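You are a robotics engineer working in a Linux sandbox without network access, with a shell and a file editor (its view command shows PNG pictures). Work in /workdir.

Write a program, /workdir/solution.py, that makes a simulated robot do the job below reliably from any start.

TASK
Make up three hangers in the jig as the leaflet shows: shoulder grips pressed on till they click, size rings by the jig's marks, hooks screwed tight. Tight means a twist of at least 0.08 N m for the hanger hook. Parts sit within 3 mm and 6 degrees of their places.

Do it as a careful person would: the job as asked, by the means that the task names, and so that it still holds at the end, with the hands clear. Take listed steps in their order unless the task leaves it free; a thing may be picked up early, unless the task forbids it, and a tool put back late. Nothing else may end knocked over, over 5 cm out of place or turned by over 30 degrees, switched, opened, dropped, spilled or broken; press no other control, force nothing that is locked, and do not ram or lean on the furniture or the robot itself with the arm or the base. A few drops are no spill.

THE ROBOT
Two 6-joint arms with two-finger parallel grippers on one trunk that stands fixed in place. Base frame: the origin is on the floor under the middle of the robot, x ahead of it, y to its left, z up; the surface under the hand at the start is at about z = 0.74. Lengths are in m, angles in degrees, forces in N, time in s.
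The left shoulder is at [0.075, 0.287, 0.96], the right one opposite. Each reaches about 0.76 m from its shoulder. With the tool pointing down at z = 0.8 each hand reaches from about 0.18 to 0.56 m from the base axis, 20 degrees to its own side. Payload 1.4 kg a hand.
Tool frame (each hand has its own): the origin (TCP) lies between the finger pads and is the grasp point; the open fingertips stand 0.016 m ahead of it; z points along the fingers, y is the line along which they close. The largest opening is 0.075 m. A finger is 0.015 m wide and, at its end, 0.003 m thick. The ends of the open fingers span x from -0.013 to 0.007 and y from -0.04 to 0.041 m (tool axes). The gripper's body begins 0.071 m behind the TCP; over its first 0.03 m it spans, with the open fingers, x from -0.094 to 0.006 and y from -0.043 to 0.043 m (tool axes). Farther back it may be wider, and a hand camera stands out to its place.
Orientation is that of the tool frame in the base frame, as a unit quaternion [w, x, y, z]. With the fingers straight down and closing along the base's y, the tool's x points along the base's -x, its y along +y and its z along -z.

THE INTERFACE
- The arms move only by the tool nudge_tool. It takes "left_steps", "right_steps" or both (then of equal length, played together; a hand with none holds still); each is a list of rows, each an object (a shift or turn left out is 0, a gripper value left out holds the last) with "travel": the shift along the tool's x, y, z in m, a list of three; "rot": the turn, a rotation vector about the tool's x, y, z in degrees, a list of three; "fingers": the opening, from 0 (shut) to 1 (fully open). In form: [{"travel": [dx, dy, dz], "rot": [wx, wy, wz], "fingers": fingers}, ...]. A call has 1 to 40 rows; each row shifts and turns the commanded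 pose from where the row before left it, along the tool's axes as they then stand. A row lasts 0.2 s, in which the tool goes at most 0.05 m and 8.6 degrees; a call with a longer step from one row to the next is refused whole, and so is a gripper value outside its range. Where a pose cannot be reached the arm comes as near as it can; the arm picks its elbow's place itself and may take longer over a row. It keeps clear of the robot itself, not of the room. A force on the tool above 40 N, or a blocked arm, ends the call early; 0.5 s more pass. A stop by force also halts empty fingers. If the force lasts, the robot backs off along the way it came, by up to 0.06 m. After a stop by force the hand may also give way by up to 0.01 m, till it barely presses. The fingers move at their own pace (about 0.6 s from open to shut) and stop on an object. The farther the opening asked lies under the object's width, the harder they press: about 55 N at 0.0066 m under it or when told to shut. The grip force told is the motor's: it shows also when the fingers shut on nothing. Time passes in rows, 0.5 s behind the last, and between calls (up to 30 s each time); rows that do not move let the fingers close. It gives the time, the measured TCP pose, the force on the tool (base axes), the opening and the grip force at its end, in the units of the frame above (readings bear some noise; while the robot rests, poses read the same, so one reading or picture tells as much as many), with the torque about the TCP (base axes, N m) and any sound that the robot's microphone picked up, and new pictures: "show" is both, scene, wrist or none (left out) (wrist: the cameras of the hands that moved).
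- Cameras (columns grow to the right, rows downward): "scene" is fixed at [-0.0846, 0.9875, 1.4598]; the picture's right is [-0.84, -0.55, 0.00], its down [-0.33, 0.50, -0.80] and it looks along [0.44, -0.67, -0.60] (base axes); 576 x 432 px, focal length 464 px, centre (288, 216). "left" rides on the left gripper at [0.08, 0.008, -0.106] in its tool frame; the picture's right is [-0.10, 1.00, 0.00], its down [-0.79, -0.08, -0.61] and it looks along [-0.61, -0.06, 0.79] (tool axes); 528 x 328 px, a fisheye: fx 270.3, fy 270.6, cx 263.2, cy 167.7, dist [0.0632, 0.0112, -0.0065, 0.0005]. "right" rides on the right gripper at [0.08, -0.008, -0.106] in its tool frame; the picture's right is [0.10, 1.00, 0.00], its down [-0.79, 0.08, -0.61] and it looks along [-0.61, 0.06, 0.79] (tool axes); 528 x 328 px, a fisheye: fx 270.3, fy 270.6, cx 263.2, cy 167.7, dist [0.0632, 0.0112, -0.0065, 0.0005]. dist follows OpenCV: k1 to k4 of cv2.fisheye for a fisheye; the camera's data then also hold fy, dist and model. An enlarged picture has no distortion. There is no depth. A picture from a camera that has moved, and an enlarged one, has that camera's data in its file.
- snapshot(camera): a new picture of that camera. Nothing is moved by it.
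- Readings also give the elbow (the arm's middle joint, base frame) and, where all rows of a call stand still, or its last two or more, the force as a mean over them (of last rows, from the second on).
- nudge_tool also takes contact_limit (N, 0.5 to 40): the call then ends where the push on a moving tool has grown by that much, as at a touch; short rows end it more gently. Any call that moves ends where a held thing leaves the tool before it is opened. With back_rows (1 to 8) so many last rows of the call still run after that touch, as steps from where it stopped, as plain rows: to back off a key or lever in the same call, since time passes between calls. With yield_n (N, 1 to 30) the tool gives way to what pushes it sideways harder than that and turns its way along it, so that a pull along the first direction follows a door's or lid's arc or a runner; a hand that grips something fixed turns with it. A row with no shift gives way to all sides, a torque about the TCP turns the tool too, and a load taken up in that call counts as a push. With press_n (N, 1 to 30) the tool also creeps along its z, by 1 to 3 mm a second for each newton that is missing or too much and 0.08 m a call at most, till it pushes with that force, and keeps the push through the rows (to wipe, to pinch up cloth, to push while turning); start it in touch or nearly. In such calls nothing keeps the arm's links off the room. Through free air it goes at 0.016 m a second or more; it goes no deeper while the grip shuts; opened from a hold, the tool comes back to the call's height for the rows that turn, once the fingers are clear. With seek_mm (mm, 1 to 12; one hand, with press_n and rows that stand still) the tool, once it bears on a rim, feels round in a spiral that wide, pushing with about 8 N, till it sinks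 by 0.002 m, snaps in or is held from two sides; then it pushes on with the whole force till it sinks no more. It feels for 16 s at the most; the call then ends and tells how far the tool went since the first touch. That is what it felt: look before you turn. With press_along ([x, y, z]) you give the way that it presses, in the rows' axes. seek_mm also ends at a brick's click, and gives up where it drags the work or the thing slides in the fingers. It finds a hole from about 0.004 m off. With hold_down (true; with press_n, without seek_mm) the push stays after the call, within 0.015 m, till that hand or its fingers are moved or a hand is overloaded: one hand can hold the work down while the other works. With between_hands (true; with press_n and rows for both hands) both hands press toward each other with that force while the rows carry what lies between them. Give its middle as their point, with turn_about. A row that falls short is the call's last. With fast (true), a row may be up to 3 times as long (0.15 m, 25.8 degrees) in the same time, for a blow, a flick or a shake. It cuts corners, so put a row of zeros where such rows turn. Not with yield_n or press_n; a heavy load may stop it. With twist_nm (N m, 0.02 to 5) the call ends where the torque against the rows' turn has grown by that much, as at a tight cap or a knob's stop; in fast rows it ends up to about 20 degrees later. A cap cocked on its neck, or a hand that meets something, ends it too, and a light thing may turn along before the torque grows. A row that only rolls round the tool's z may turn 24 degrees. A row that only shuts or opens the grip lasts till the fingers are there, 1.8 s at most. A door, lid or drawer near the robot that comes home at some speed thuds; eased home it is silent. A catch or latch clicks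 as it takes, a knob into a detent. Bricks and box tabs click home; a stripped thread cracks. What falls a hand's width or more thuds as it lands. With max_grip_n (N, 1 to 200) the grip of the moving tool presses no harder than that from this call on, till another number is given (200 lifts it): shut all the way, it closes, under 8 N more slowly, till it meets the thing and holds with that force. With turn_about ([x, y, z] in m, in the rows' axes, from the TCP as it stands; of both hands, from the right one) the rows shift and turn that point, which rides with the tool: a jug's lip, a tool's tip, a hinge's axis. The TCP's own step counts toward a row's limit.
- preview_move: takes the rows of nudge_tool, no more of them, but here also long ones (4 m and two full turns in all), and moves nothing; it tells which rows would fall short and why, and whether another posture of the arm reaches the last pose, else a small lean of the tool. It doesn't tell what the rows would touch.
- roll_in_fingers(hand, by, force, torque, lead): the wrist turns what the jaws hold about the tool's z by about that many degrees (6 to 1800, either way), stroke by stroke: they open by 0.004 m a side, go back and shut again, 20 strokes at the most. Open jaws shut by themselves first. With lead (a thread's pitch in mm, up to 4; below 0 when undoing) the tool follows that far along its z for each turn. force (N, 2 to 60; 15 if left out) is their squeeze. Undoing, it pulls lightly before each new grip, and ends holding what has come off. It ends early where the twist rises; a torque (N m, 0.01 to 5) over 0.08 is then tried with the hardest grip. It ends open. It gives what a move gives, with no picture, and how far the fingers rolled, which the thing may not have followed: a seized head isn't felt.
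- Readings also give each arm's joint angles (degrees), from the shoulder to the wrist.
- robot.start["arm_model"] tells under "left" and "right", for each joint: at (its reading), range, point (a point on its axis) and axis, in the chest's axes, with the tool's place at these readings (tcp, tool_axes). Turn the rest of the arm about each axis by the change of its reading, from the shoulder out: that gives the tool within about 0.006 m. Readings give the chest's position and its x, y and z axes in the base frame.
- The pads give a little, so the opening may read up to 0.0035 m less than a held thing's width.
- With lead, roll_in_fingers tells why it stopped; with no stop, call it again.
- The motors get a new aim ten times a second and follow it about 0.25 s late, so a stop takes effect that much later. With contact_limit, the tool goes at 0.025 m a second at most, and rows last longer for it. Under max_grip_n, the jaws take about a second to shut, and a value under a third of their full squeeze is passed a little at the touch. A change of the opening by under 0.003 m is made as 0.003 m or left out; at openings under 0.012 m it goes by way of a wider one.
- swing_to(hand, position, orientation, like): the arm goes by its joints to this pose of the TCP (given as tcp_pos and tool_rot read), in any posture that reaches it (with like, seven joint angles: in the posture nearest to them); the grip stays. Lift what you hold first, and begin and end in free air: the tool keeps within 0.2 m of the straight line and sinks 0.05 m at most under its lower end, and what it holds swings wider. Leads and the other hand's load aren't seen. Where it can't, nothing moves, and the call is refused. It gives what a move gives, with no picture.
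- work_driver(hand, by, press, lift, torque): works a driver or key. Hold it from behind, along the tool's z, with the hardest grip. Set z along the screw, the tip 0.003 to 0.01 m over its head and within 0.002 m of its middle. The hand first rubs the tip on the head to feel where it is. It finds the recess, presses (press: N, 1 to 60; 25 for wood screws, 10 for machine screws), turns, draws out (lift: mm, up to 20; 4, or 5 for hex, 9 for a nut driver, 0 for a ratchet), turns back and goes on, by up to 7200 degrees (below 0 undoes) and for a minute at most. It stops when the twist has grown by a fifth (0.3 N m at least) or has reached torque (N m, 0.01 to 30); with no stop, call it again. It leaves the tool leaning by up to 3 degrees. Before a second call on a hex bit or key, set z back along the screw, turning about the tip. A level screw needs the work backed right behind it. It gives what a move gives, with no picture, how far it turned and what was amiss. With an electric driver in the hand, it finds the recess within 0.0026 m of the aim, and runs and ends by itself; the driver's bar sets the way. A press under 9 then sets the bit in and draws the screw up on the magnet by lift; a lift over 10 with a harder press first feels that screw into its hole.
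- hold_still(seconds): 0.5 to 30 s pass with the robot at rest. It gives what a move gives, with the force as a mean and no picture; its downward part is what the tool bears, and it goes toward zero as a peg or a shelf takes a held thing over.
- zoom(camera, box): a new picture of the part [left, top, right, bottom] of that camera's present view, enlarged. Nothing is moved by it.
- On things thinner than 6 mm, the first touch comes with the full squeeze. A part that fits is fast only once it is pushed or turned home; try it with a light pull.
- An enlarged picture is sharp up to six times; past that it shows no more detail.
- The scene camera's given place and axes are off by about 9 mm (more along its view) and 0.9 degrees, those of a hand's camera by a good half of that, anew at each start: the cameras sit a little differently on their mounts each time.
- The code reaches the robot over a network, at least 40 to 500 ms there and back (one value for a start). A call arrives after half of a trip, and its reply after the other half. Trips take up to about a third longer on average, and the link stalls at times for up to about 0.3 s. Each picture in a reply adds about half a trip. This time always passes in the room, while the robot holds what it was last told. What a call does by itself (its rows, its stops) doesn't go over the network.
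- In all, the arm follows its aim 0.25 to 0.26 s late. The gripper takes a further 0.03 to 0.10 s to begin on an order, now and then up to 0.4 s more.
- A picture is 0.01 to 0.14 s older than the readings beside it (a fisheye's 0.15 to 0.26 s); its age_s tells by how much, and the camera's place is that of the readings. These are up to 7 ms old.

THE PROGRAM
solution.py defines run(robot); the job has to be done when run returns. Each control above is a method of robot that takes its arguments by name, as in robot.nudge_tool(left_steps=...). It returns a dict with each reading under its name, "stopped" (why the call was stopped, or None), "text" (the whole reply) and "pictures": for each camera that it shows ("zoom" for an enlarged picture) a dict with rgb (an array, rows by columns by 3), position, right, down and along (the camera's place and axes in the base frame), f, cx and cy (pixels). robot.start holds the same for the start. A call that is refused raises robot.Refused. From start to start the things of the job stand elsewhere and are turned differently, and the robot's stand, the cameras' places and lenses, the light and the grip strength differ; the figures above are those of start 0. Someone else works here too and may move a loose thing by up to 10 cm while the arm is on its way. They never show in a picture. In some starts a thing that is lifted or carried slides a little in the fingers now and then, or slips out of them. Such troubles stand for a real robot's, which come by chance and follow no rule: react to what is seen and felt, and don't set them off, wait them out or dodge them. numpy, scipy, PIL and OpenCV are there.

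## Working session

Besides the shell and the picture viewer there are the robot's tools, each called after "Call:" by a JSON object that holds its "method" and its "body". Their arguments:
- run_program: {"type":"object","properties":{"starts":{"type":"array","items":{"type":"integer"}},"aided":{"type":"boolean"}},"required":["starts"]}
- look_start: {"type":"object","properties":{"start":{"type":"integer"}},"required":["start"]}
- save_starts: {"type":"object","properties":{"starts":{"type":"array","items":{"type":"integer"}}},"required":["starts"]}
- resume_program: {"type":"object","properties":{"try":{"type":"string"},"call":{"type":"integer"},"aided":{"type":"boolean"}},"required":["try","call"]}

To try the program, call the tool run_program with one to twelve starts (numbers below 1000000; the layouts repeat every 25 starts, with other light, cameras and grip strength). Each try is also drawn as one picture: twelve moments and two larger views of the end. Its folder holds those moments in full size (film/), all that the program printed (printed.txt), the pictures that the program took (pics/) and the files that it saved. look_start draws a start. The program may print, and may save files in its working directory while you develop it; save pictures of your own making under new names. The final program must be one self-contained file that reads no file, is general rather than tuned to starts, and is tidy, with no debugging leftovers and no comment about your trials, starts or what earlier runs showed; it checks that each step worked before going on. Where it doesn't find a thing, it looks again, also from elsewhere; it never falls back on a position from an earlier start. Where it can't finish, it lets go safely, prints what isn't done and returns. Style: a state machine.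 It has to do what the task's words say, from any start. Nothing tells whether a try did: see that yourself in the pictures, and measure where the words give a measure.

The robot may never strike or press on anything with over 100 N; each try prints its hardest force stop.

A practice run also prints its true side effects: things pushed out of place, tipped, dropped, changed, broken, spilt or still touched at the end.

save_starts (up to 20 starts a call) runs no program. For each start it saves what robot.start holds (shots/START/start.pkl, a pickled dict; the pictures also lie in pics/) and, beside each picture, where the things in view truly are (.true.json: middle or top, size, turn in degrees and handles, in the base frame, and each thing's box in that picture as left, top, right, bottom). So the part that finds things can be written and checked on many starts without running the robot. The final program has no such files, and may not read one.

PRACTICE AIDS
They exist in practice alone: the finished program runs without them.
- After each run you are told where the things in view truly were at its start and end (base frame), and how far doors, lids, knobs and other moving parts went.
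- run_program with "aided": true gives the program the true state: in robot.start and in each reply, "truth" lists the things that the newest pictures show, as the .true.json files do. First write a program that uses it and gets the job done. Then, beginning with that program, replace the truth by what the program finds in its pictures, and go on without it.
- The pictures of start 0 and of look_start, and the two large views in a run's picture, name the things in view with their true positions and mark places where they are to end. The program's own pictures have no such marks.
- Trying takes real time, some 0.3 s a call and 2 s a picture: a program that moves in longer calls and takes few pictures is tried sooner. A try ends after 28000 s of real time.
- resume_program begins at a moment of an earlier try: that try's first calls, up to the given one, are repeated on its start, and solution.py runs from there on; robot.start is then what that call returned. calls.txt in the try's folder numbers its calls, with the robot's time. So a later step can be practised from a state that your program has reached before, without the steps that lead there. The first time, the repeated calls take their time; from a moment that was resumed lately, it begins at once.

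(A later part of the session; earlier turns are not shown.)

Call:
{"method": "run_program", "body": {"starts": [75,76,78,80,82,83,84,85,86,87,88,95]}}

```text
start 75: the program ran to its end; ended at 3682 s after 2565 calls; force stops 0; side effects: none; picture: runs/047_start75/film.png
truly, at the start (base frame, m): hanger bar middle [0.416, 0.489, 0.746], turned -177.0 degrees; red size ring middle [0.272, -0.26, 0.747], turned -74.0 degrees; hanger bar middle [0.413, 0.645, 0.746], turned 174.0 degrees; green size ring middle [0.3, -0.168, 0.747], turned 92.0 degrees; hanger bar middle [0.411, -0.052, 0.746], turned 3.0 degrees; yellow size ring middle [0.319, -0.21, 0.747], turned -114.0 degrees; hanger hook middle [0.57, -0.222, 0.794], turned -92.0 degrees; shoulder grip middle [0.246, 0.37, 0.748], turned -170.0 degrees; shoulder grip middle [0.263, 0.311, 0.748], turned 101.0 degrees; hanger hook middle [0.5, -0.22, 0.794], turned -92.0 degrees; shoulder grip middle [0.285, 0.253, 0.748], turned -109.0 degrees; shoulder grip middle [0.246, 0.145, 0.748], turned -146.0 degrees; hanger hook middle [0.43, -0.218, 0.794], turned -92.0 degrees; shoulder grip middle [0.312, 0.183, 0.748], turned 148.0 degrees; shoulder grip middle [0.256, 0.071, 0.748], turned -119.0 degrees; hook holder middle [0.5, -0.22, 0.751], turned -92.0 degrees
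truly, at the end (base frame, m): hanger bar middle [0.515, 0.22, 0.82], turned 90.0 degrees; red size ring middle [0.272, -0.26, 0.747], turned -74.0 degrees; hanger bar middle [0.445, 0.221, 0.819], turned 90.0 degrees; green size ring middle [0.3, -0.168, 0.747], turned 92.0 degrees; hanger bar middle [0.375, 0.219, 0.82], turned 90.0 degrees; yellow size ring middle [0.319, -0.21, 0.747], turned -114.0 degrees; hanger hook middle [0.47, 0.07, 0.775], turned 178.0 degrees; shoulder grip middle [0.246, 0.37, 0.748], turned -170.0 degrees; shoulder grip middle [0.263, 0.311, 0.748], turned 101.0 degrees; hanger hook middle [0.445, 0.22, 0.903], turned -28.0 degrees; shoulder grip middle [0.285, 0.253, 0.748], turned -109.0 degrees; shoulder grip middle [0.246, 0.145, 0.748], turned -146.0 degrees; hanger hook middle [0.515, 0.22, 0.903], turned -90.0 degrees; shoulder grip middle [0.312, 0.183, 0.748], turned 148.0 degrees; shoulder grip middle [0.256, 0.071, 0.748], turned -119.0 degrees
DELIVER: the hook slipped out of the fingers
PICK: the fingers did not get the hook
PICK: the hook is not where it was
SURVEY: not all are found: hook
Not done: the hook of the near hanger
calls 2565 cpu 532 done 14 MB 164

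start 76: the program ran to its end; ended at 1786 s after 1135 calls; force stops 0; side effects: none; picture: runs/047_start76/film.png
truly, at the start (base frame, m): hanger bar middle [0.6, 0.349, 0.746], turned -178.0 degrees; red size ring middle [0.446, -0.389, 0.747], turned 17.0 degrees; hanger bar middle [0.578, 0.48, 0.746], turned 179.0 degrees; green size ring middle [0.392, -0.306, 0.747], turned 146.0 degrees; hanger bar middle [0.573, -0.203, 0.746], turned -1.0 degrees; yellow size ring middle [0.512, -0.426, 0.747], turned -67.0 degrees; hanger hook middle [0.648, -0.313, 0.794], turned -91.0 degrees; shoulder grip middle [0.385, 0.252, 0.748], turned -84.0 degrees; shoulder grip middle [0.436, 0.238, 0.748], turned 166.0 degrees; hanger hook middle [0.578, -0.312, 0.794], turned -91.0 degrees; shoulder grip middle [0.443, 0.091, 0.748], turned -126.0 degrees; shoulder grip middle [0.376, 0.093, 0.748], turned -49.0 degrees; hanger hook middle [0.508, -0.312, 0.794], turned -91.0 degrees; shoulder grip middle [0.406, 0.028, 0.748], turned 171.0 degrees; shoulder grip middle [0.397, -0.022, 0.748], turned 70.0 degrees; hook holder middle [0.578, -0.312, 0.751], turned -91.0 degrees
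truly, at the end (base frame, m): hanger bar middle [0.595, 0.069, 0.819], turned 90.0 degrees; red size ring middle [0.446, -0.389, 0.747], turned 17.0 degrees; hanger bar middle [0.665, 0.069, 0.819], turned 90.0 degrees; green size ring middle [0.392, -0.306, 0.747], turned 146.0 degrees; hanger bar middle [0.525, 0.07, 0.819], turned 90.0 degrees; yellow size ring middle [0.512, -0.426, 0.747], turned -67.0 degrees; hanger hook middle [0.525, 0.07, 0.903], turned 165.0 degrees; shoulder grip middle [0.385, 0.252, 0.748], turned -84.0 degrees; shoulder grip middle [0.436, 0.238, 0.748], turned 166.0 degrees; hanger hook middle [0.595, 0.069, 0.903], turned -152.0 degrees; shoulder grip middle [0.443, 0.091, 0.748], turned -126.0 degrees; shoulder grip middle [0.376, 0.093, 0.748], turned -49.0 degrees; hanger hook middle [0.665, 0.069, 0.903], turned -103.0 degrees; shoulder grip middle [0.406, 0.028, 0.748], turned 171.0 degrees; shoulder grip middle [0.397, -0.022, 0.748], turned 70.0 degrees; hook holder middle [0.576, -0.312, 0.751], turned -91.0 degrees
DELIVER: the hook slipped out of the fingers
PICK: the hook is not where it was
calls 1135 cpu 270 done 15 MB 157

start 78: the program ran to its end; ended at 1230 s after 834 calls; force stops 0; side effects: none; picture: runs/047_start78/film.png
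truly, at the start (base frame, m): hanger bar middle [0.418, 0.49, 0.746], turned 180.0 degrees; red size ring middle [0.32, -0.209, 0.747], turned -144.0 degrees; hanger bar middle [0.436, 0.64, 0.746], turned -175.0 degrees; green size ring middle [0.258, -0.267, 0.747], turned -145.0 degrees; hanger bar middle [0.42, -0.065, 0.746], turned -2.0 degrees; yellow size ring middle [0.323, -0.285, 0.747], turned 48.0 degrees; hanger hook middle [0.551, -0.2, 0.794], turned -59.0 degrees; shoulder grip middle [0.291, 0.334, 0.748], turned -32.0 degrees; shoulder grip middle [0.232, 0.361, 0.748], turned 133.0 degrees; hanger hook middle [0.491, -0.236, 0.794], turned -59.0 degrees; shoulder grip middle [0.268, 0.27, 0.748], turned -132.0 degrees; shoulder grip middle [0.219, 0.219, 0.748], turned -158.0 degrees; hanger hook middle [0.431, -0.272, 0.794], turned -59.0 degrees; shoulder grip middle [0.262, 0.116, 0.748], turned -118.0 degrees; shoulder grip middle [0.275, 0.022, 0.748], turned 176.0 degrees; hook holder middle [0.491, -0.236, 0.751], turned -59.0 degrees
truly, at the end (base frame, m): hanger bar middle [0.515, 0.219, 0.819], turned 90.0 degrees; red size ring middle [0.32, -0.209, 0.747], turned -144.0 degrees; hanger bar middle [0.445, 0.219, 0.819], turned 90.0 degrees; green size ring middle [0.258, -0.267, 0.747], turned -145.0 degrees; hanger bar middle [0.375, 0.219, 0.819], turned 90.0 degrees; yellow size ring middle [0.323, -0.285, 0.747], turned 48.0 degrees; hanger hook middle [0.445, 0.219, 0.903], turned 151.0 degrees; shoulder grip middle [0.291, 0.334, 0.748], turned -32.0 degrees; shoulder grip middle [0.232, 0.361, 0.748], turned 133.0 degrees; hanger hook middle [0.375, 0.219, 0.903], turned -44.0 degrees; shoulder grip middle [0.268,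 0.27, 0.748], turned -132.0 degrees; shoulder grip middle [0.219, 0.219, 0.748], turned -158.0 degrees; hanger hook middle [0.515, 0.219, 0.903], turned -79.0 degrees; shoulder grip middle [0.262, 0.116, 0.748], turned -118.0 degrees; shoulder grip middle [0.275, 0.022, 0.748], turned 176.0 degrees; hanger leaflet middle [0.734, 0.302, 0.873], turned -86.0 degrees
DELIVER: the hook slipped out of the fingers
calls 834 cpu 202 done 15 MB 164

start 80: the program ran to its end; ended at 1731 s after 1125 calls; force stops 0; side effects: none; picture: runs/047_start80/film.png
truly, at the start (base frame, m): hanger bar middle [0.525, 0.504, 0.746], turned 180.0 degrees; red size ring middle [0.476, -0.183, 0.747], turned -20.0 degrees; hanger bar middle [0.555, 0.649, 0.746], turned -168.0 degrees; green size ring middle [0.415, -0.252, 0.747], turned -163.0 degrees; hanger bar middle [0.516, -0.088, 0.746], turned 2.0 degrees; yellow size ring middle [0.371, -0.173, 0.747], turned -92.0 degrees; hanger hook middle [0.689, -0.187, 0.794], turned -87.0 degrees; shoulder grip middle [0.389, 0.298, 0.748], turned 141.0 degrees; shoulder grip middle [0.406, 0.396, 0.748], turned 169.0 degrees; hanger hook middle [0.62, -0.19, 0.794], turned -87.0 degrees; shoulder grip middle [0.34, 0.367, 0.748], turned -114.0 degrees; shoulder grip middle [0.362, 0.196, 0.748], turned 20.0 degrees; hanger hook middle [0.55, -0.193, 0.794], turned -87.0 degrees; shoulder grip middle [0.397, 0.141, 0.748], turned 129.0 degrees; shoulder grip middle [0.33, 0.088, 0.748], turned 88.0 degrees; scrap tray middle [0.52, -0.62, 0.755], turned -90.0 degrees
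truly, at the end (base frame, m): hanger bar middle [0.475, 0.221, 0.82], turned 90.0 degrees; red size ring middle [0.476, -0.183, 0.747], turned -20.0 degrees; hanger bar middle [0.545, 0.219, 0.819], turned 90.0 degrees; green size ring middle [0.415, -0.252, 0.747], turned -163.0 degrees; hanger bar middle [0.615, 0.22, 0.819], turned 90.0 degrees; yellow size ring middle [0.371, -0.173, 0.747], turned -92.0 degrees; hanger hook middle [0.474, 0.22, 0.904], turned -28.0 degrees; shoulder grip middle [0.389, 0.298, 0.748], turned 141.0 degrees; shoulder grip middle [0.406, 0.396, 0.748], turned 169.0 degrees; hanger hook middle [0.615, 0.22, 0.903], turned -149.0 degrees; shoulder grip middle [0.34, 0.367, 0.748], turned -114.0 degrees; shoulder grip middle [0.362, 0.196, 0.748], turned 20.0 degrees; hanger hook middle [0.545, 0.219, 0.903], turned 179.0 degrees; shoulder grip middle [0.397, 0.141, 0.748], turned 129.0 degrees; shoulder grip middle [0.33, 0.088, 0.748], turned 88.0 degrees; hook holder middle [0.618, -0.19, 0.751], turned -87.0 degrees
DELIVER: the hook slipped out of the fingers
calls 1125 cpu 239 done 15 MB 163

start 82: the program ran to its end; ended at 2938 s after 1733 calls; force stops 0; side effects: none; picture: runs/047_start82/film.png
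truly, at the start (base frame, m): hanger bar middle [0.425, 0.654, 0.746], turned 180.0 degrees; red size ring middle [0.313, -0.017, 0.747], turned -133.0 degrees; hanger bar middle [0.437, 0.78, 0.746], turned -179.0 degrees; green size ring middle [0.318, -0.103, 0.747], turned 131.0 degrees; hanger bar middle [0.416, 0.092, 0.746], turned 1.0 degrees; yellow size ring middle [0.388, -0.08, 0.747], turned -159.0 degrees; hanger hook middle [0.604, -0.016, 0.794], turned -90.0 degrees; shoulder grip middle [0.271, 0.477, 0.748], turned -1.0 degrees; shoulder grip middle [0.268, 0.542, 0.748], turned 107.0 degrees; hanger hook middle [0.534, -0.016, 0.794], turned -90.0 degrees; shoulder grip middle [0.295, 0.323, 0.748], turned -152.0 degrees; shoulder grip middle [0.229, 0.402, 0.748], turned 126.0 degrees; hanger hook middle [0.464, -0.015, 0.794], turned -90.0 degrees; shoulder grip middle [0.291, 0.39, 0.748], turned -139.0 degrees; shoulder grip middle [0.281, 0.249, 0.748], turned -81.0 degrees; scrap tray middle [0.42, -0.47, 0.755], turned -90.0 degrees
truly, at the end (base frame, m): hanger bar middle [0.445, 0.369, 0.819], turned 90.0 degrees; red size ring middle [0.313, -0.017, 0.747], turned -133.0 degrees; hanger bar middle [0.375, 0.37, 0.819], turned 90.0 degrees; green size ring middle [0.318, -0.103, 0.747], turned 131.0 degrees; hanger bar middle [0.515, 0.37, 0.819], turned 90.0 degrees; yellow size ring middle [0.388, -0.08, 0.747], turned -159.0 degrees; hanger hook middle [0.548, 0.778, 0.744], turned 80.0 degrees; shoulder grip middle [0.271, 0.477, 0.748], turned -1.0 degrees; shoulder grip middle [0.268, 0.542, 0.748], turned 107.0 degrees; hanger hook middle [0.445, 0.369, 0.903], turned -77.0 degrees; shoulder grip middle [0.295, 0.323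, 0.748], turned -152.0 degrees; shoulder grip middle [0.229, 0.402, 0.748], turned 126.0 degrees; hanger hook middle [0.515, 0.37, 0.903], turned -75.0 degrees; shoulder grip middle [0.291, 0.39, 0.748], turned -139.0 degrees; shoulder grip middle [0.281, 0.249, 0.748], turned -81.0 degrees; scrap tray middle [0.42, -0.47, 0.755], turned -90.0 degrees
DELIVER: the hook slipped out of the fingers
PICK: the fingers did not get the hook
DELIVER: the hook did not stay where it was put
CHOOSE: no arm can bring a hook to its place
Not done: the hook of the near hanger
calls 1733 cpu 372 done 14 MB 164

start 83: the program ran to its end; ended at 1911 s after 1236 calls; force stops 0; side effects: none; picture: runs/047_start83/film.png
truly, at the start (base frame, m): hanger bar middle [0.407, 0.599, 0.746], turned 179.0 degrees; red size ring middle [0.41, -0.143, 0.747], turned 110.0 degrees; hanger bar middle [0.525, 0.738, 0.746], turned -178.0 degrees; green size ring middle [0.287, -0.092, 0.747], turned 145.0 degrees; hanger bar middle [0.427, 0.001, 0.746], turned 2.0 degrees; yellow size ring middle [0.468, -0.201, 0.747], turned 37.0 degrees; shoulder grip middle [0.262, 0.5, 0.748], turned 55.0 degrees; shoulder grip middle [0.258, 0.393, 0.748], turned -146.0 degrees; hanger hook middle [0.596, -0.113, 0.794], turned -95.0 degrees; shoulder grip middle [0.258, 0.319, 0.748], turned 76.0 degrees; shoulder grip middle [0.312, 0.321, 0.748], turned 103.0 degrees; hanger hook middle [0.527, -0.106, 0.794], turned -95.0 degrees; shoulder grip middle [0.272, 0.221, 0.748], turned -61.0 degrees; shoulder grip middle [0.253, 0.11, 0.748], turned 81.0 degrees; scrap tray middle [0.42, -0.52, 0.755], turned -90.0 degrees
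truly, at the end (base frame, m): hanger bar middle [0.515, 0.32, 0.82], turned 90.0 degrees; hanger bar middle [0.375, 0.319, 0.819], turned 90.0 degrees; hanger bar middle [0.445, 0.319, 0.819], turned 90.0 degrees; hanger hook middle [0.375, 0.319, 0.903], turned -152.0 degrees; shoulder grip middle [0.262, 0.5, 0.748], turned 55.0 degrees; shoulder grip middle [0.258, 0.393, 0.748], turned -146.0 degrees; hanger hook middle [0.445, 0.319, 0.903], turned -60.0 degrees; shoulder grip middle [0.258, 0.319, 0.748], turned 76.0 degrees; shoulder grip middle [0.312, 0.321, 0.748], turned 103.0 degrees; hanger hook middle [0.518, 0.32, 0.904], turned -17.0 degrees; shoulder grip middle [0.272, 0.221, 0.748], turned -61.0 degrees; shoulder grip middle [0.253, 0.11, 0.748], turned 81.0 degrees; hanger leaflet middle [0.754, 0.336, 0.873], turned -83.0 degrees; hook holder middle [0.595, -0.113, 0.751], turned -96.0 degrees
DELIVER: the hook slipped out of the fingers
PICK: the fingers did not get the hook
calls 1236 cpu 292 done 15 MB 165

start 84: the program ran to its end; ended at 2380 s after 1321 calls; force stops 0; side effects: none; picture: runs/047_start84/film.png
truly, at the start (base frame, m): hanger bar middle [0.557, 0.44, 0.746], turned 178.0 degrees; red size ring middle [0.392, -0.223, 0.747], turned -18.0 degrees; hanger bar middle [0.595, 0.58, 0.746], turned 178.0 degrees; green size ring middle [0.459, -0.339, 0.747], turned -161.0 degrees; hanger bar middle [0.573, -0.11, 0.746], turned 0.0 degrees; yellow size ring middle [0.559, -0.188, 0.747], turned -166.0 degrees; hanger hook middle [0.636, -0.241, 0.794], turned -88.0 degrees; shoulder grip middle [0.442, 0.282, 0.748], turned 28.0 degrees; shoulder grip middle [0.395, 0.197, 0.748], turned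 -147.0 degrees; hanger hook middle [0.566, -0.244, 0.794], turned -88.0 degrees; shoulder grip middle [0.469, 0.204, 0.748], turned 70.0 degrees; shoulder grip middle [0.442, 0.114, 0.748], turned 35.0 degrees; hanger hook middle [0.496, -0.246, 0.794], turned -88.0 degrees; shoulder grip middle [0.397, 0.062, 0.748], turned 11.0 degrees; shoulder grip middle [0.432, 0.0, 0.748], turned 172.0 degrees; scrap tray middle [0.57, -0.67, 0.755], turned -90.0 degrees
truly, at the end (base frame, m): hanger bar middle [0.665, 0.17, 0.819], turned 90.0 degrees; red size ring middle [0.392, -0.223, 0.747], turned -18.0 degrees; hanger bar middle [0.595, 0.169, 0.819], turned 90.0 degrees; green size ring middle [0.459, -0.339, 0.747], turned -161.0 degrees; hanger bar middle [0.525, 0.169, 0.819], turned 90.0 degrees; yellow size ring middle [0.547, -0.169, 0.747], turned 133.0 degrees; hanger hook middle [0.525, 0.169, 0.903], turned 135.0 degrees; shoulder grip middle [0.442, 0.282, 0.748], turned 28.0 degrees; shoulder grip middle [0.395, 0.197, 0.748], turned -147.0 degrees; hanger hook middle [0.595, 0.169, 0.903], turned -87.0 degrees; shoulder grip middle [0.469, 0.204, 0.748], turned 70.0 degrees; shoulder grip middle [0.442, 0.114, 0.748], turned 35.0 degrees; hanger hook middle [0.665, 0.17, 0.903], turned -97.0 degrees; shoulder grip middle [0.397, 0.062, 0.748], turned 11.0 degrees; shoulder grip middle [0.432, 0.0, 0.748], turned 172.0 degrees; hanger leaflet middle [0.896, 0.169, 0.873], turned -97.0 degrees
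DELIVER: the hook slipped out of the fingers
PICK: the hook slipped out of the fingers
DELIVER: the hook did not stay where it was put
PICK: the fingers did not get the hook
calls 1321 cpu 270 done 15 MB 165

start 85: the program ran to its end; ended at 1070 s after 761 calls; force stops 0; side effects: none; picture: runs/047_start85/film.png
truly, at the start (base frame, m): hanger bar middle [0.51, 0.496, 0.746], turned -179.0 degrees; red size ring middle [0.352, -0.194, 0.747], turned 49.0 degrees; hanger bar middle [0.488, 0.65, 0.746], turned -179.0 degrees; green size ring middle [0.312, -0.338, 0.747], turned 101.0 degrees; hanger bar middle [0.47, -0.068, 0.746], turned -1.0 degrees; yellow size ring middle [0.423, -0.221, 0.747], turned -4.0 degrees; hanger hook middle [0.655, -0.169, 0.794], turned -61.0 degrees; shoulder grip middle [0.337, 0.379, 0.748], turned -36.0 degrees; shoulder grip middle [0.34, 0.328, 0.748], turned -84.0 degrees; hanger hook middle [0.594, -0.203, 0.794], turned -61.0 degrees; shoulder grip middle [0.293, 0.224, 0.748], turned 87.0 degrees; shoulder grip middle [0.351, 0.271, 0.748], turned 113.0 degrees; hanger hook middle [0.533, -0.236, 0.794], turned -61.0 degrees; shoulder grip middle [0.35, 0.133, 0.748], turned -117.0 degrees; shoulder grip middle [0.305, 0.047, 0.748], turned -111.0 degrees; hook holder middle [0.594, -0.202, 0.751], turned -61.0 degrees
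truly, at the end (base frame, m): hanger bar middle [0.495, 0.219, 0.819], turned 90.0 degrees; red size ring middle [0.352, -0.194, 0.747], turned 49.0 degrees; hanger bar middle [0.565, 0.22, 0.819], turned 90.0 degrees; hanger bar middle [0.425, 0.221, 0.82], turned 90.0 degrees; yellow size ring middle [0.423, -0.221, 0.747], turned -4.0 degrees; hanger hook middle [0.495, 0.219, 0.903], turned -63.0 degrees; shoulder grip middle [0.337, 0.379, 0.748], turned -36.0 degrees; shoulder grip middle [0.34, 0.328, 0.748], turned -84.0 degrees; hanger hook middle [0.423, 0.221, 0.904], turned 152.0 degrees; shoulder grip middle [0.293, 0.224, 0.748], turned 87.0 degrees; shoulder grip middle [0.351, 0.271, 0.748], turned 113.0 degrees; hanger hook middle [0.565, 0.22, 0.903], turned 1.0 degrees; shoulder grip middle [0.35, 0.133, 0.748], turned -117.0 degrees; shoulder grip middle [0.305, 0.047, 0.748], turned -111.0 degrees; hanger leaflet middle [0.724, 0.216, 0.873], turned -88.0 degrees; hook holder middle [0.592, -0.201, 0.751], turned -62.0 degrees
DELIVER: the hook slipped out of the fingers
calls 761 cpu 208 done 15 MB 154

start 86: the program ran to its end; ended at 2654 s after 1783 calls; force stops 0; side effects: none; picture: runs/047_start86/film.png
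truly, at the start (base frame, m): hanger bar middle [0.52, 0.502, 0.746], turned -180.0 degrees; red size ring middle [0.376, -0.139, 0.747], turned 168.0 degrees; hanger bar middle [0.512, 0.651, 0.746], turned 174.0 degrees; green size ring middle [0.371, -0.188, 0.747], turned 152.0 degrees; hanger bar middle [0.462, -0.048, 0.746], turned 1.0 degrees; yellow size ring middle [0.456, -0.196, 0.747], turned 89.0 degrees; hanger hook middle [0.715, -0.17, 0.794], turned -70.0 degrees; shoulder grip middle [0.309, 0.349, 0.748], turned -80.0 degrees; shoulder grip middle [0.357, 0.293, 0.748], turned 19.0 degrees; hanger hook middle [0.65, -0.195, 0.794], turned -70.0 degrees; shoulder grip middle [0.313, 0.209, 0.748], turned -12.0 degrees; shoulder grip middle [0.368, 0.191, 0.748], turned -135.0 degrees; hanger hook middle [0.584, -0.219, 0.794], turned -70.0 degrees; shoulder grip middle [0.366, 0.106, 0.748], turned 0.0 degrees; shoulder grip middle [0.3, 0.055, 0.748], turned -164.0 degrees; scrap tray middle [0.47, -0.62, 0.755], turned -90.0 degrees
truly, at the end (base frame, m): hanger bar middle [0.495, 0.22, 0.819], turned 90.0 degrees; red size ring middle [0.376, -0.139, 0.747], turned 168.0 degrees; hanger bar middle [0.565, 0.22, 0.819], turned 90.0 degrees; green size ring middle [0.371, -0.188, 0.747], turned 152.0 degrees; hanger bar middle [0.425, 0.221, 0.819], turned 90.0 degrees; yellow size ring middle [0.456, -0.196, 0.747], turned 89.0 degrees; hanger hook middle [0.72, -0.096, 0.744], turned -40.0 degrees; shoulder grip middle [0.309, 0.349, 0.748], turned -80.0 degrees; shoulder grip middle [0.357, 0.293, 0.748], turned 19.0 degrees; hanger hook middle [0.565, 0.22, 0.903], turned -59.0 degrees; shoulder grip middle [0.313, 0.209, 0.748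], turned -12.0 degrees; shoulder grip middle [0.368, 0.191, 0.748], turned -135.0 degrees; hanger hook middle [0.495, 0.22, 0.903], turned 166.0 degrees; shoulder grip middle [0.366, 0.106, 0.748], turned 0.0 degrees; shoulder grip middle [0.3, 0.055, 0.748], turned -164.0 degrees
DELIVER: the hook slipped out of the fingers
CHOOSE: no arm can bring a hook to its place
PICK: the fingers did not get the hook
Not done: the hook of the near hanger
calls 1783 cpu 433 done 14 MB 165

start 87: the program ran to its end; ended at 1348 s after 934 calls; force stops 0; side effects: none; picture: runs/047_start87/film.png
truly, at the start (base frame, m): hanger bar middle [0.475, 0.654, 0.746], turned 180.0 degrees; red size ring middle [0.451, -0.19, 0.747], turned 135.0 degrees; hanger bar middle [0.521, 0.786, 0.746], turned 170.0 degrees; green size ring middle [0.303, -0.023, 0.747], turned 118.0 degrees; hanger bar middle [0.475, 0.085, 0.746], turned 0.0 degrees; yellow size ring middle [0.438, -0.125, 0.747], turned -56.0 degrees; hanger hook middle [0.6, -0.019, 0.794], turned -90.0 degrees; shoulder grip middle [0.298, 0.573, 0.748], turned -154.0 degrees; shoulder grip middle [0.341, 0.475, 0.748], turned 168.0 degrees; hanger hook middle [0.53, -0.019, 0.794], turned -90.0 degrees; shoulder grip middle [0.286, 0.387, 0.748], turned -13.0 degrees; shoulder grip middle [0.35, 0.363, 0.748], turned 104.0 degrees; hanger hook middle [0.46, -0.02, 0.794], turned -90.0 degrees; shoulder grip middle [0.296, 0.317, 0.748], turned 71.0 degrees; shoulder grip middle [0.303, 0.193, 0.748], turned -11.0 degrees; scrap tray middle [0.47, -0.47, 0.755], turned -90.0 degrees
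truly, at the end (base frame, m): hanger bar middle [0.495, 0.369, 0.819], turned 90.0 degrees; red size ring middle [0.451, -0.19, 0.747], turned 135.0 degrees; hanger bar middle [0.425, 0.37, 0.82], turned 90.0 degrees; green size ring middle [0.303, -0.023, 0.747], turned 118.0 degrees; hanger bar middle [0.565, 0.37, 0.819], turned -90.0 degrees; yellow size ring middle [0.438, -0.125, 0.747], turned -56.0 degrees; hanger hook middle [0.495, 0.369, 0.903], turned -91.0 degrees; shoulder grip middle [0.298, 0.573, 0.748], turned -154.0 degrees; shoulder grip middle [0.341, 0.475, 0.748], turned 168.0 degrees; hanger hook middle [0.426, 0.37, 0.904], turned 166.0 degrees; shoulder grip middle [0.286, 0.387, 0.748], turned -13.0 degrees; shoulder grip middle [0.35, 0.363, 0.748], turned 104.0 degrees; hanger hook middle [0.565, 0.37, 0.903], turned -76.0 degrees; shoulder grip middle [0.296, 0.317, 0.748], turned 71.0 degrees; shoulder grip middle [0.303, 0.193, 0.748], turned -11.0 degrees; hook holder middle [0.528, -0.019, 0.751], turned -90.0 degrees
DELIVER: the hook slipped out of the fingers
calls 934 cpu 203 done 15 MB 154

start 88: the program ran to its end; ended at 3351 s after 2118 calls; force stops 0; side effects: none; picture: runs/047_start88/film.png
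truly, at the start (base frame, m): hanger bar middle [0.525, 0.504, 0.746], turned 180.0 degrees; red size ring middle [0.369, -0.19, 0.747], turned 152.0 degrees; hanger bar middle [0.616, 0.613, 0.746], turned -179.0 degrees; green size ring middle [0.431, -0.234, 0.747], turned 121.0 degrees; hanger bar middle [0.501, -0.051, 0.746], turned -1.0 degrees; yellow size ring middle [0.48, -0.157, 0.747], turned -17.0 degrees; hanger hook middle [0.626, -0.234, 0.794], turned -99.0 degrees; shoulder grip middle [0.378, 0.317, 0.748], turned -30.0 degrees; shoulder grip middle [0.35, 0.389, 0.748], turned 12.0 degrees; hanger hook middle [0.557, -0.222, 0.794], turned -99.0 degrees; shoulder grip middle [0.397, 0.203, 0.748], turned -76.0 degrees; shoulder grip middle [0.347, 0.214, 0.748], turned 66.0 degrees; hanger hook middle [0.488, -0.211, 0.794], turned -99.0 degrees; shoulder grip middle [0.373, 0.136, 0.748], turned -88.0 degrees; shoulder grip middle [0.335, 0.038, 0.748], turned 117.0 degrees; scrap tray middle [0.52, -0.62, 0.755], turned -90.0 degrees
truly, at the end (base frame, m): hanger bar middle [0.615, 0.22, 0.819], turned 90.0 degrees; red size ring middle [0.369, -0.19, 0.747], turned 152.0 degrees; hanger bar middle [0.545, 0.219, 0.819], turned 90.0 degrees; green size ring middle [0.431, -0.234, 0.747], turned 121.0 degrees; hanger bar middle [0.475, 0.22, 0.82], turned 90.0 degrees; yellow size ring middle [0.48, -0.157, 0.747], turned -17.0 degrees; hanger hook middle [0.647, -0.248, 0.748], turned -3.0 degrees; shoulder grip middle [0.378, 0.317, 0.748], turned -30.0 degrees; shoulder grip middle [0.35, 0.389, 0.748], turned 12.0 degrees; hanger hook middle [0.545, 0.219, 0.903], turned -72.0 degrees; shoulder grip middle [0.397, 0.203, 0.748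], turned -76.0 degrees; shoulder grip middle [0.347, 0.214, 0.748], turned 66.0 degrees; hanger hook middle [0.615, 0.22, 0.903], turned -91.0 degrees; shoulder grip middle [0.373, 0.136, 0.748], turned -88.0 degrees; shoulder grip middle [0.335, 0.038, 0.748], turned 117.0 degrees
DELIVER: the hook slipped out of the fingers
SURVEY: not all are found: hook
PICK: the fingers did not get the hook
CHOOSE: no arm can bring a hook to its place
Not done: the hook of the near hanger
calls 2118 cpu 472 done 14 MB 164

start 95: the program ran to its end; ended at 1290 s after 836 calls; force stops 0; side effects: none; picture: runs/047_start95/film.png
truly, at the start (base frame, m): hanger bar middle [0.471, 0.497, 0.746], turned 179.0 degrees; red size ring middle [0.396, -0.193, 0.747], turned -6.0 degrees; hanger bar middle [0.548, 0.647, 0.746], turned 173.0 degrees; green size ring middle [0.402, -0.134, 0.747], turned 152.0 degrees; hanger bar middle [0.532, -0.052, 0.746], turned -1.0 degrees; yellow size ring middle [0.348, -0.253, 0.747], turned -175.0 degrees; hanger hook middle [0.639, -0.205, 0.794], turned -79.0 degrees; shoulder grip middle [0.307, 0.351, 0.748], turned -128.0 degrees; shoulder grip middle [0.363, 0.355, 0.748], turned -173.0 degrees; hanger hook middle [0.57, -0.218, 0.794], turned -79.0 degrees; shoulder grip middle [0.296, 0.264, 0.748], turned -115.0 degrees; shoulder grip middle [0.333, 0.2, 0.748], turned -44.0 degrees; hanger hook middle [0.501, -0.231, 0.794], turned -79.0 degrees; shoulder grip middle [0.342, 0.131, 0.748], turned 4.0 degrees; shoulder grip middle [0.288, 0.138, 0.748], turned 3.0 degrees; hook holder middle [0.57, -0.218, 0.751], turned -79.0 degrees
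truly, at the end (base frame, m): hanger bar middle [0.565, 0.22, 0.819], turned 90.0 degrees; red size ring middle [0.396, -0.193, 0.747], turned -6.0 degrees; hanger bar middle [0.495, 0.22, 0.819], turned 90.0 degrees; green size ring middle [0.402, -0.134, 0.747], turned 152.0 degrees; hanger bar middle [0.425, 0.22, 0.819], turned 90.0 degrees; yellow size ring middle [0.348, -0.253, 0.747], turned -175.0 degrees; hanger hook middle [0.425, 0.22, 0.903], turned 151.0 degrees; shoulder grip middle [0.307, 0.351, 0.748], turned -128.0 degrees; shoulder grip middle [0.363, 0.355, 0.748], turned -173.0 degrees; hanger hook middle [0.495, 0.22, 0.903], turned -90.0 degrees; shoulder grip middle [0.296, 0.264, 0.748], turned -115.0 degrees; shoulder grip middle [0.333, 0.2, 0.748], turned -44.0 degrees; hanger hook middle [0.565, 0.22, 0.903], turned -29.0 degrees; shoulder grip middle [0.342, 0.131, 0.748], turned 4.0 degrees; shoulder grip middle [0.288, 0.138, 0.748], turned 3.0 degrees; hanger leaflet middle [0.788, 0.234, 0.873], turned -88.0 degrees
DELIVER: the hook slipped out of the fingers
calls 836 cpu 200 done 15 MB 154
```

```bash
cd /workdir; for s in 75 82 86 88; do echo "=== $s"; awk '/DROP/{f=1} f' runs/047_start$s/log.txt | grep -E '^(PICK|DROP|!!|  gap)' | sed -e 's/call //' -e 's/cpu [0-9]* //' -e 's/the hook of the //' -e 's/ hanger//' | cut -c1-130; done
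```

```text
=== 75
DROP at 0.501 -0.192 0.857 rows 8 None
!! DELIVER: the hook slipped out of the fingers
PICK 435 [far] hook at 0.399 -0.226 right w48 final tilt 54>54
  gap 46.2 off 0.6 -1.4 -0.5 0.3 0.1 0.1 q -2 20 147 -37 61 26
PICK 486 [middle] hook at 0.539 -0.235 right w48 final tilt 44>44
  gap 46.2 off -0.0 0.3 0.2 -0.2 0.1 0.1 q -3 50 81 22 52 12
DROP at 0.527 -0.236 0.846 rows 3 None
!! DELIVER: the hook slipped out of the fingers
PICK 593 [middle] hook at 0.517 -0.207 right w48 relay tilt 29>28
  gap 46.4 off -1.3 0.3 -0.7 0.1 -0.4 -0.1 q 17 54 77 18 86 -6
PICK 635 [middle] hook at 0.424 -0.105 left w48 final tilt 44>54
  gap 0.0 off -2.0 -0.2 -0.4 0.4 -0.4 -0.2 q 50 40 116 -26 96 17
!! PICK: the fingers did not get the hook
PICK 743 [middle] hook at 0.416 -0.128 left w48 final tilt 47>45
  gap 0.0 off -1.1 2.2 -1.4 -0.8 -0.3 0.2 q 56 42 114 -25 109 22
!! PICK: the fingers did not get the hook
PICK 851 [middle] hook at 0.427 -0.135 left w48 final tilt 50>45
  gap 41.7 off -1.6 1.5 -0.4 -0.8 -0.1 0.3 q 60 48 99 -9 121 38
!! PICK: the fingers did not get the hook
PICK 959 [middle] hook at 0.433 -0.138 left w48 final tilt 46>45
  gap 45.6 off -3.3 0.8 0.8 0.1 -0.4 -0.5 q 58 48 98 -10 119 35
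PICK 1032 [near] hook at 0.524 -0.240 right w48 relay tilt 44>49
!! PICK: the hook is not where it was
!! SURVEY: not all are found: hook
!! SURVEY: not all are found: hook
!! SURVEY: not all are found: hook
!! SURVEY: not all are found: hook
!! SURVEY: not all are found: hook
!! SURVEY: not all are found: hook
!! SURVEY: not all are found: hook
!! SURVEY: not all are found: hook
!! SURVEY: not all are found: hook
!! SURVEY: not all are found: hook
!! SURVEY: not all are found: hook
!! Not done: near
!! calls 2565 done 14 MB 164
=== 82
DROP at 0.460 0.051 0.850 rows 8 None
!! DELIVER: the hook slipped out of the fingers
PICK 468 [far] hook at 0.452 0.041 left w48 final tilt 20>20
  gap 46.5 off -0.6 -0.1 -0.8 0.3 -0.2 0.3 q 33 50 73 40 101 30
PICK 514 [middle] hook at 0.502 -0.012 left w48 final tilt 40>40
  gap 46.5 off -1.1 -0.3 -0.0 -0.6 -0.4 -0.0 q 39 53 70 23 115 30
DROP at 0.512 0.060 0.862 rows 8 None
!! DELIVER: the hook slipped out of the fingers
PICK 613 [middle] hook at 0.506 0.052 left w48 final tilt 30>30
  gap 46.5 off 0.6 -0.4 0.2 -0.0 -0.1 0.2 q 31 51 73 29 105 25
PICK 688 [near] hook at 0.572 -0.015 left w48 final tilt 50>50
  gap 46.5 off 0.5 0.5 0.2 -0.5 -0.1 0.1 q 36 61 61 13 117 22
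DROP at 0.569 0.011 0.856 rows 4 None
!! DELIVER: the hook slipped out of the fingers
PICK 795 [near] hook at 0.545 -0.009 right w48 final tilt 32>75
  gap 0.0 off -0.4 -2.5 -6.0 0.9 0.6 1.0 q 13 64 67 36 63 93
!! PICK: the fingers did not get the hook
PICK 899 [near] hook at 0.556 -0.006 right w48 final tilt 30>75
  gap 0.0 off -0.0 -2.5 -7.1 1.3 1.0 0.8 q 15 61 72 30 68 97
!! PICK: the fingers did not get the hook
PICK 1023 [near] hook at 0.559 -0.010 left w4 relay tilt 48>93
  gap 2.5 off -1.9 1.8 -0.0 0.1 -0.6 -0.2 q 41 59 81 -11 102 -4
!! DELIVER: the hook did not stay where it was put
!! CHOOSE: no arm can bring a hook to its place
!! CHOOSE: no arm can bring a hook to its place
!! CHOOSE: no arm can bring a hook to its place
!! CHOOSE: no arm can bring a hook to its place
!! CHOOSE: no arm can bring a hook to its place
!! CHOOSE: no arm can bring a hook to its place
!! CHOOSE: no arm can bring a hook to its place
!! CHOOSE: no arm can bring a hook to its place
!! Not done: near
!! calls 1733 done 14 MB 164
=== 86
DROP at 0.537 -0.184 0.863 rows 8 None
!! DELIVER: the hook slipped out of the fingers
PICK 444 [far] hook at 0.594 -0.195 right w48 final tilt 75>75
  gap 46.2 off -0.3 -0.4 0.1 0.3 -0.5 -0.2 q 1 57 97 -47 63 36
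PICK 510 [middle] hook at 0.662 -0.176 right w48 final tilt 62>62
  gap 44.8 off -0.3 -0.8 -0.2 -0.5 -0.4 0.3 q 5 67 60 -6 65 11
DROP at 0.639 -0.136 0.832 rows 8 None
!! DELIVER: the hook slipped out of the fingers
!! CHOOSE: no arm can bring a hook to its place
PICK 691 [middle] hook at 0.564 -0.205 right w4 relay tilt 40>49
  gap 3.6 off -0.5 1.5 0.1 -0.1 0.4 0.1 q 10 65 61 27 61 -51
!! PICK: the fingers did not get the hook
PICK 793 [middle] hook at 0.557 -0.205 right w14 relay tilt 39>49
  gap 11.8 off -0.5 0.8 0.7 0.3 0.3 -0.1 q 3 68 51 43 56 -57
PICK 833 [middle] hook at 0.272 -0.127 left w48 final tilt 49>49
  gap 44.4 off -0.3 0.5 -0.2 0.1 0.1 -0.1 q 59 38 125 -32 93 -3
!! CHOOSE: no arm can bring a hook to its place
!! CHOOSE: no arm can bring a hook to its place
!! CHOOSE: no arm can bring a hook to its place
!! CHOOSE: no arm can bring a hook to its place
!! CHOOSE: no arm can bring a hook to its place
!! CHOOSE: no arm can bring a hook to its place
!! CHOOSE: no arm can bring a hook to its place
!! CHOOSE: no arm can bring a hook to its place
!! CHOOSE: no arm can bring a hook to its place
!! CHOOSE: no arm can bring a hook to its place
!! CHOOSE: no arm can bring a hook to its place
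!! CHOOSE: no arm can bring a hook to its place
!! Not done: near
!! calls 1783 done 14 MB 165
=== 88
DROP at 0.533 -0.145 0.843 rows 8 None
!! DELIVER: the hook slipped out of the fingers
PICK 505 [far] hook at 0.522 -0.152 left w48 final tilt 60>60
  gap 46.4 off -0.3 0.6 -1.1 -0.2 -0.0 -0.0 q 54 65 61 2 129 32
PICK 585 [middle] hook at 0.633 -0.221 right w48 final tilt 67>67
  gap 46.2 off 0.6 -0.7 -0.5 -0.2 0.3 0.1 q 4 48 111 -45 88 41
DROP at 0.620 -0.220 0.861 rows 6 None
!! DELIVER: the hook slipped out of the fingers
PICK 680 [middle] hook at 0.563 -0.214 right w48 final tilt 67>67
  gap 46.2 off 0.3 -0.9 -0.8 0.1 0.3 0.0 q 6 40 130 -56 89 41
PICK 727 [near] hook at 0.647 -0.254 right w48 relay tilt 40>49
  gap 46.2 off -0.4 1.0 1.2 0.2 -0.3 -0.2 q 7 63 67 12 78 -25
DROP at 0.645 -0.202 0.796 rows 5 None
!! DELIVER: the hook slipped out of the fingers
!! SURVEY: not all are found: hook
PICK 972 [near] hook at 0.643 -0.274 right w48 relay tilt 46>49
  gap 0.0 off -3.9 0.5 -1.4 0.3 -0.7 -0.3 q -1 68 56 21 60 -13
!! PICK: the fingers did not get the hook
!! SURVEY: not all are found: hook
PICK 1240 [near] hook at 0.646 -0.275 right w48 relay tilt 45>49
  gap 0.0 off -3.4 -1.6 -3.1 0.3 -0.6 -0.2 q -2 74 44 33 55 -22
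!! PICK: the fingers did not get the hook
!! CHOOSE: no arm can bring a hook to its place
!! CHOOSE: no arm can bring a hook to its place
!! SURVEY: not all are found: hook
!! SURVEY: not all are found: hook
!! CHOOSE: no arm can bring a hook to its place
!! SURVEY: not all are found: hook
!! SURVEY: not all are found: hook
!! Not done: near
!! calls 2118 done 14 MB 164
```

```bash
cd /workdir; for s in 76 78 80 83 84 85 87 95; do echo "=== $s"; awk '/DROP/{f=1} f' runs/047_start$s/log.txt | grep -E '^(PICK|!!|  gap)' | grep -v 'DELIVER: the hook slipped' | sed -e 's/call //' -e 's/cpu [0-9]* //' -e 's/the hook of the //' -e 's/ hanger//' -e 's/ q .*//' | cut -c1-110 | awk '/^PICK/{printf "\n%s",$0;next}{printf " |%s",$0}'; echo; done
```

```text
=== 76

PICK 488 [far] hook at 0.522 -0.306 right w48 final tilt 61>61 |  gap 46.3 off 1.1 0.1 0.1 0.1 0.3 0.0
PICK 576 [middle] hook at 0.662 -0.301 right w48 final tilt 54>54 |  gap 46.3 off -0.2 0.1 -0.6 -0.1 0.0 -0.1
PICK 676 [middle] hook at 0.611 -0.271 right w48 relay tilt 49>49 |  gap 44.3 off -1.7 0.5 0.0 -0.2 0.0 0.2
PICK 720 [middle] hook at 0.617 -0.463 right w48 final tilt 41>41 |  gap 46.3 off -0.6 1.0 0.2 -0.1 0.4 -0.0
PICK 803 [near] hook at 0.632 -0.297 right w48 final tilt 48>57 |!! PICK: the hook is not where it was
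PICK 889 [near] hook at 0.623 -0.343 right w14 relay tilt 40>40 |  gap 11.7 off 0.6 -0.1 -0.8 -0.2 -0.1 0.1
PICK 995 [near] hook at 0.586 -0.338 right w14 relay tilt 10>10 |  gap 11.8 off -0.0 -0.9 0.1 0.1 0.1 -0.1
PICK 1034 [near] hook at 0.468 -0.206 left w48 final tilt 49>49 |  gap 44.3 off -0.4 1.2 -0.8 -0.1 0.0 0.3 |!! calls 1135 done 15 MB 157
=== 78

PICK 438 [far] hook at 0.428 -0.265 right w48 final tilt 61>61 |  gap 46.2 off -0.5 -1.1 0.2 0.0 -0.7 -0.4
PICK 496 [middle] hook at 0.543 -0.184 right w48 final tilt 54>54 |  gap 46.2 off -0.3 -1.3 0.0 0.1 -0.3 -0.0
PICK 598 [middle] hook at 0.521 -0.172 left w48 final tilt 47>57 |  gap 44.6 off 0.1 0.0 0.4 -0.6 0.2 0.2
PICK 651 [near] hook at 0.486 -0.256 right w14 relay tilt 51>40 |  gap 11.7 off -5.0 2.3 1.5 -0.0 -1.1 0.8
PICK 762 [near] hook at 0.459 -0.254 left w48 final tilt 51>54 |  gap 46.5 off -2.9 1.0 0.3 0.6 -0.5 -0.5 |!! calls 834 done 15 MB 164
=== 80

PICK 604 [far] hook at 0.633 -0.191 right w48 relay tilt 36>36 |  gap 45.1 off 0.8 0.2 -0.2 -0.6 0.3 0.2
PICK 642 [far] hook at 0.400 -0.063 left w48 final tilt 28>28 |  gap 44.6 off -0.1 -0.5 -0.4 0.2 -0.1 0.0
PICK 718 [middle] hook at 0.702 -0.183 right w48 final tilt 61>61 |  gap 46.3 off -0.5 -0.2 -0.9 0.0 0.1 0.1
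PICK 819 [middle] hook at 0.538 -0.168 right w48 relay tilt 28>28 |  gap 46.3 off 0.3 -1.5 -0.7 -0.2 0.1 0.1
PICK 859 [middle] hook at 0.440 -0.111 left w48 final tilt 49>49 |  gap 44.4 off -1.0 0.0 0.3 0.1 -0.7 0.3
PICK 922 [near] hook at 0.724 -0.152 right w4 relay tilt 49>49 |  gap 2.4 off -0.0 1.0 0.2 -0.4 -0.7 0.2
PICK 1029 [near] hook at 0.714 -0.155 right w4 relay tilt 49>49 |  gap 2.4 off -2.1 0.1 0.6 -0.3 0.0 0.2
PICK 1069 [near] hook at 0.469 -0.111 left w48 final tilt 48>45 |  gap 46.3 off -0.5 0.8 -0.1 -0.1 -0.1 -0.0 |!! calls 1125 done 15 MB 163
=== 83

PICK 468 [far] hook at 0.512 -0.039 left w48 final tilt 44>44 |  gap 44.0 off 0.2 0.4 0.3 -0.8 -0.4 0.1
PICK 528 [middle] hook at 0.638 -0.120 right w48 final tilt 67>67 |  gap 46.2 off -0.8 0.0 -0.5 -0.5 0.3 0.1
PICK 629 [middle] hook at 0.567 -0.112 right w48 final tilt 67>67 |  gap 46.2 off -0.2 0.0 0.0 -0.2 -0.2 0.0
PICK 721 [near] hook at 0.617 -0.137 right w48 relay tilt 45>49 |  gap 0.0 off -3.8 -2.5 -0.7 1.1 -0.8 -0.2 |!! PICK: the fingers did not get the hook
PICK 825 [near] hook at 0.612 -0.135 right w48 relay tilt 45>49 |  gap 0.0 off -3.5 -0.2 -1.9 0.5 -1.0 -0.1 |!! PICK: the fingers did not get the hook
PICK 927 [near] hook at 0.612 -0.135 right w48 relay tilt 41>49 |  gap 0.0 off -3.1 -2.3 -1.4 0.2 -0.6 0.1 |!! PICK: the fingers did not get the hook
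PICK 1031 [near] hook at 0.589 -0.097 right w14 relay tilt 39>49 |  gap 11.8 off 0.1 -0.2 -0.4 -0.5 -0.3 0.2
PICK 1134 [near] hook at 0.576 -0.103 right w14 relay tilt 30>40 |  gap 11.8 off -0.1 -0.2 -0.2 -0.2 -0.1 0.0
PICK 1171 [near] hook at 0.323 -0.104 left w48 final tilt 49>45 |  gap 46.2 off -0.3 0.7 -0.4 -0.3 0.1 0.2 |!! calls 1236 done 15 MB 165
=== 84

PICK 424 [far] hook at 0.479 -0.234 left w48 final tilt 70>70 |  gap 46.2 off 0.1 0.3 0.6 0.2 -0.0 -0.1
PICK 494 [middle] hook at 0.626 -0.239 right w48 final tilt 61>61 |  gap 46.2 off 0.0 0.1 -0.5 0.3 0.0 -0.3
PICK 590 [middle] hook at 0.556 -0.241 right w48 final tilt 61>61 |  gap 46.2 off 0.3 -0.4 -0.7 0.4 -0.2 0.0
PICK 678 [near] hook at 0.652 -0.198 right w48 relay tilt 40>40 |  gap 46.2 off 1.4 -0.9 -0.5 0.3 -0.0 0.1 |!! PICK: the hook slipped out of the fingers
PICK 781 [near] hook at 0.661 -0.197 right w48 relay tilt 41>40 |  gap 46.2 off -0.7 1.0 1.3 0.3 -0.2 -0.1
PICK 882 [near] hook at 0.648 -0.201 right w48 relay tilt 40>40 |  gap 46.2 off 0.4 0.0 0.2 0.5 -0.1 -0.0
PICK 987 [near] hook at 0.629 -0.194 right w4 relay tilt 45>45 |  gap 2.9 off -0.2 -1.3 1.0 -0.5 -0.2 0.1 |!! DELIVER: the hook did not stay where it was put
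PICK 1107 [near] hook at 0.447 -0.092 right w48 final tilt 26>71 |  gap 43.6 off 1.7 1.6 -2.7 -0.4 0.5 -0.2 |!! PICK: the fingers did not get the hook
PICK 1215 [near] hook at 0.447 -0.092 right w48 final tilt 26>71 |  gap 44.7 off 0.8 -0.3 -2.1 0.4 0.6 0.1 |!! calls 1321 done 15 MB 165
=== 85

PICK 373 [far] hook at 0.490 -0.224 left w4 final tilt 60>60 |  gap 2.9 off 0.3 1.3 -0.2 -1.2 -0.2 0.1
PICK 432 [middle] hook at 0.560 -0.200 right w48 final tilt 54>54 |  gap 46.2 off 0.5 -0.7 -0.2 -0.2 -0.0 0.2
PICK 529 [middle] hook at 0.622 -0.167 right w48 final tilt 62>62 |  gap 44.7 off 0.2 -0.1 -0.2 0.5 -0.2 -0.1
PICK 595 [near] hook at 0.540 -0.174 left w48 final tilt 49>49 |  gap 44.2 off 0.1 0.6 -0.9 -0.1 -0.5 0.0
PICK 702 [near] hook at 0.537 -0.167 left w48 final tilt 49>49 |  gap 44.2 off -0.6 -0.8 -0.0 0.0 -0.5 -0.0 |!! calls 761 done 15 MB 154
=== 87

PICK 537 [far] hook at 0.458 0.036 left w48 final tilt 30>30 |  gap 46.5 off 0.2 -0.6 -1.0 0.1 0.1 0.0
PICK 600 [middle] hook at 0.508 -0.013 left w48 final tilt 40>40 |  gap 46.5 off -0.6 -0.3 -0.4 0.1 0.1 -0.1
PICK 704 [middle] hook at 0.578 -0.011 left w48 final tilt 50>50 |  gap 46.5 off -0.7 -0.6 -0.0 -0.7 -0.8 0.1
PICK 760 [near] hook at 0.499 0.050 left w48 final tilt 43>54 |  gap 46.5 off -1.0 1.2 0.0 -0.1 -0.4 -0.2
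PICK 866 [near] hook at 0.494 0.061 left w48 final tilt 50>45 |  gap 46.5 off -1.0 0.5 0.3 0.2 -0.2 0.0 |!! calls 934 done 15 MB 154
=== 95

PICK 462 [far] hook at 0.502 -0.182 left w4 final tilt 50>50 |  gap 2.9 off 1.0 -0.1 0.2 0.2 -0.2 -0.3
PICK 515 [middle] hook at 0.623 -0.210 right w48 final tilt 54>54 |  gap 46.3 off 0.1 -0.4 0.2 0.6 -0.0 -0.3
PICK 611 [middle] hook at 0.554 -0.223 right w48 final tilt 54>54 |  gap 46.3 off 0.5 -0.1 -0.7 0.2 -0.0 -0.1
PICK 671 [near] hook at 0.603 -0.173 left w48 final tilt 48>45 |  gap 45.2 off -0.7 0.7 0.0 -0.5 -0.2 0.1
PICK 778 [near] hook at 0.588 -0.154 left w48 final tilt 48>49 |  gap 44.5 off -0.8 0.3 0.3 -0.2 -0.4 -0.0 |!! calls 836 done 15 MB 154
```

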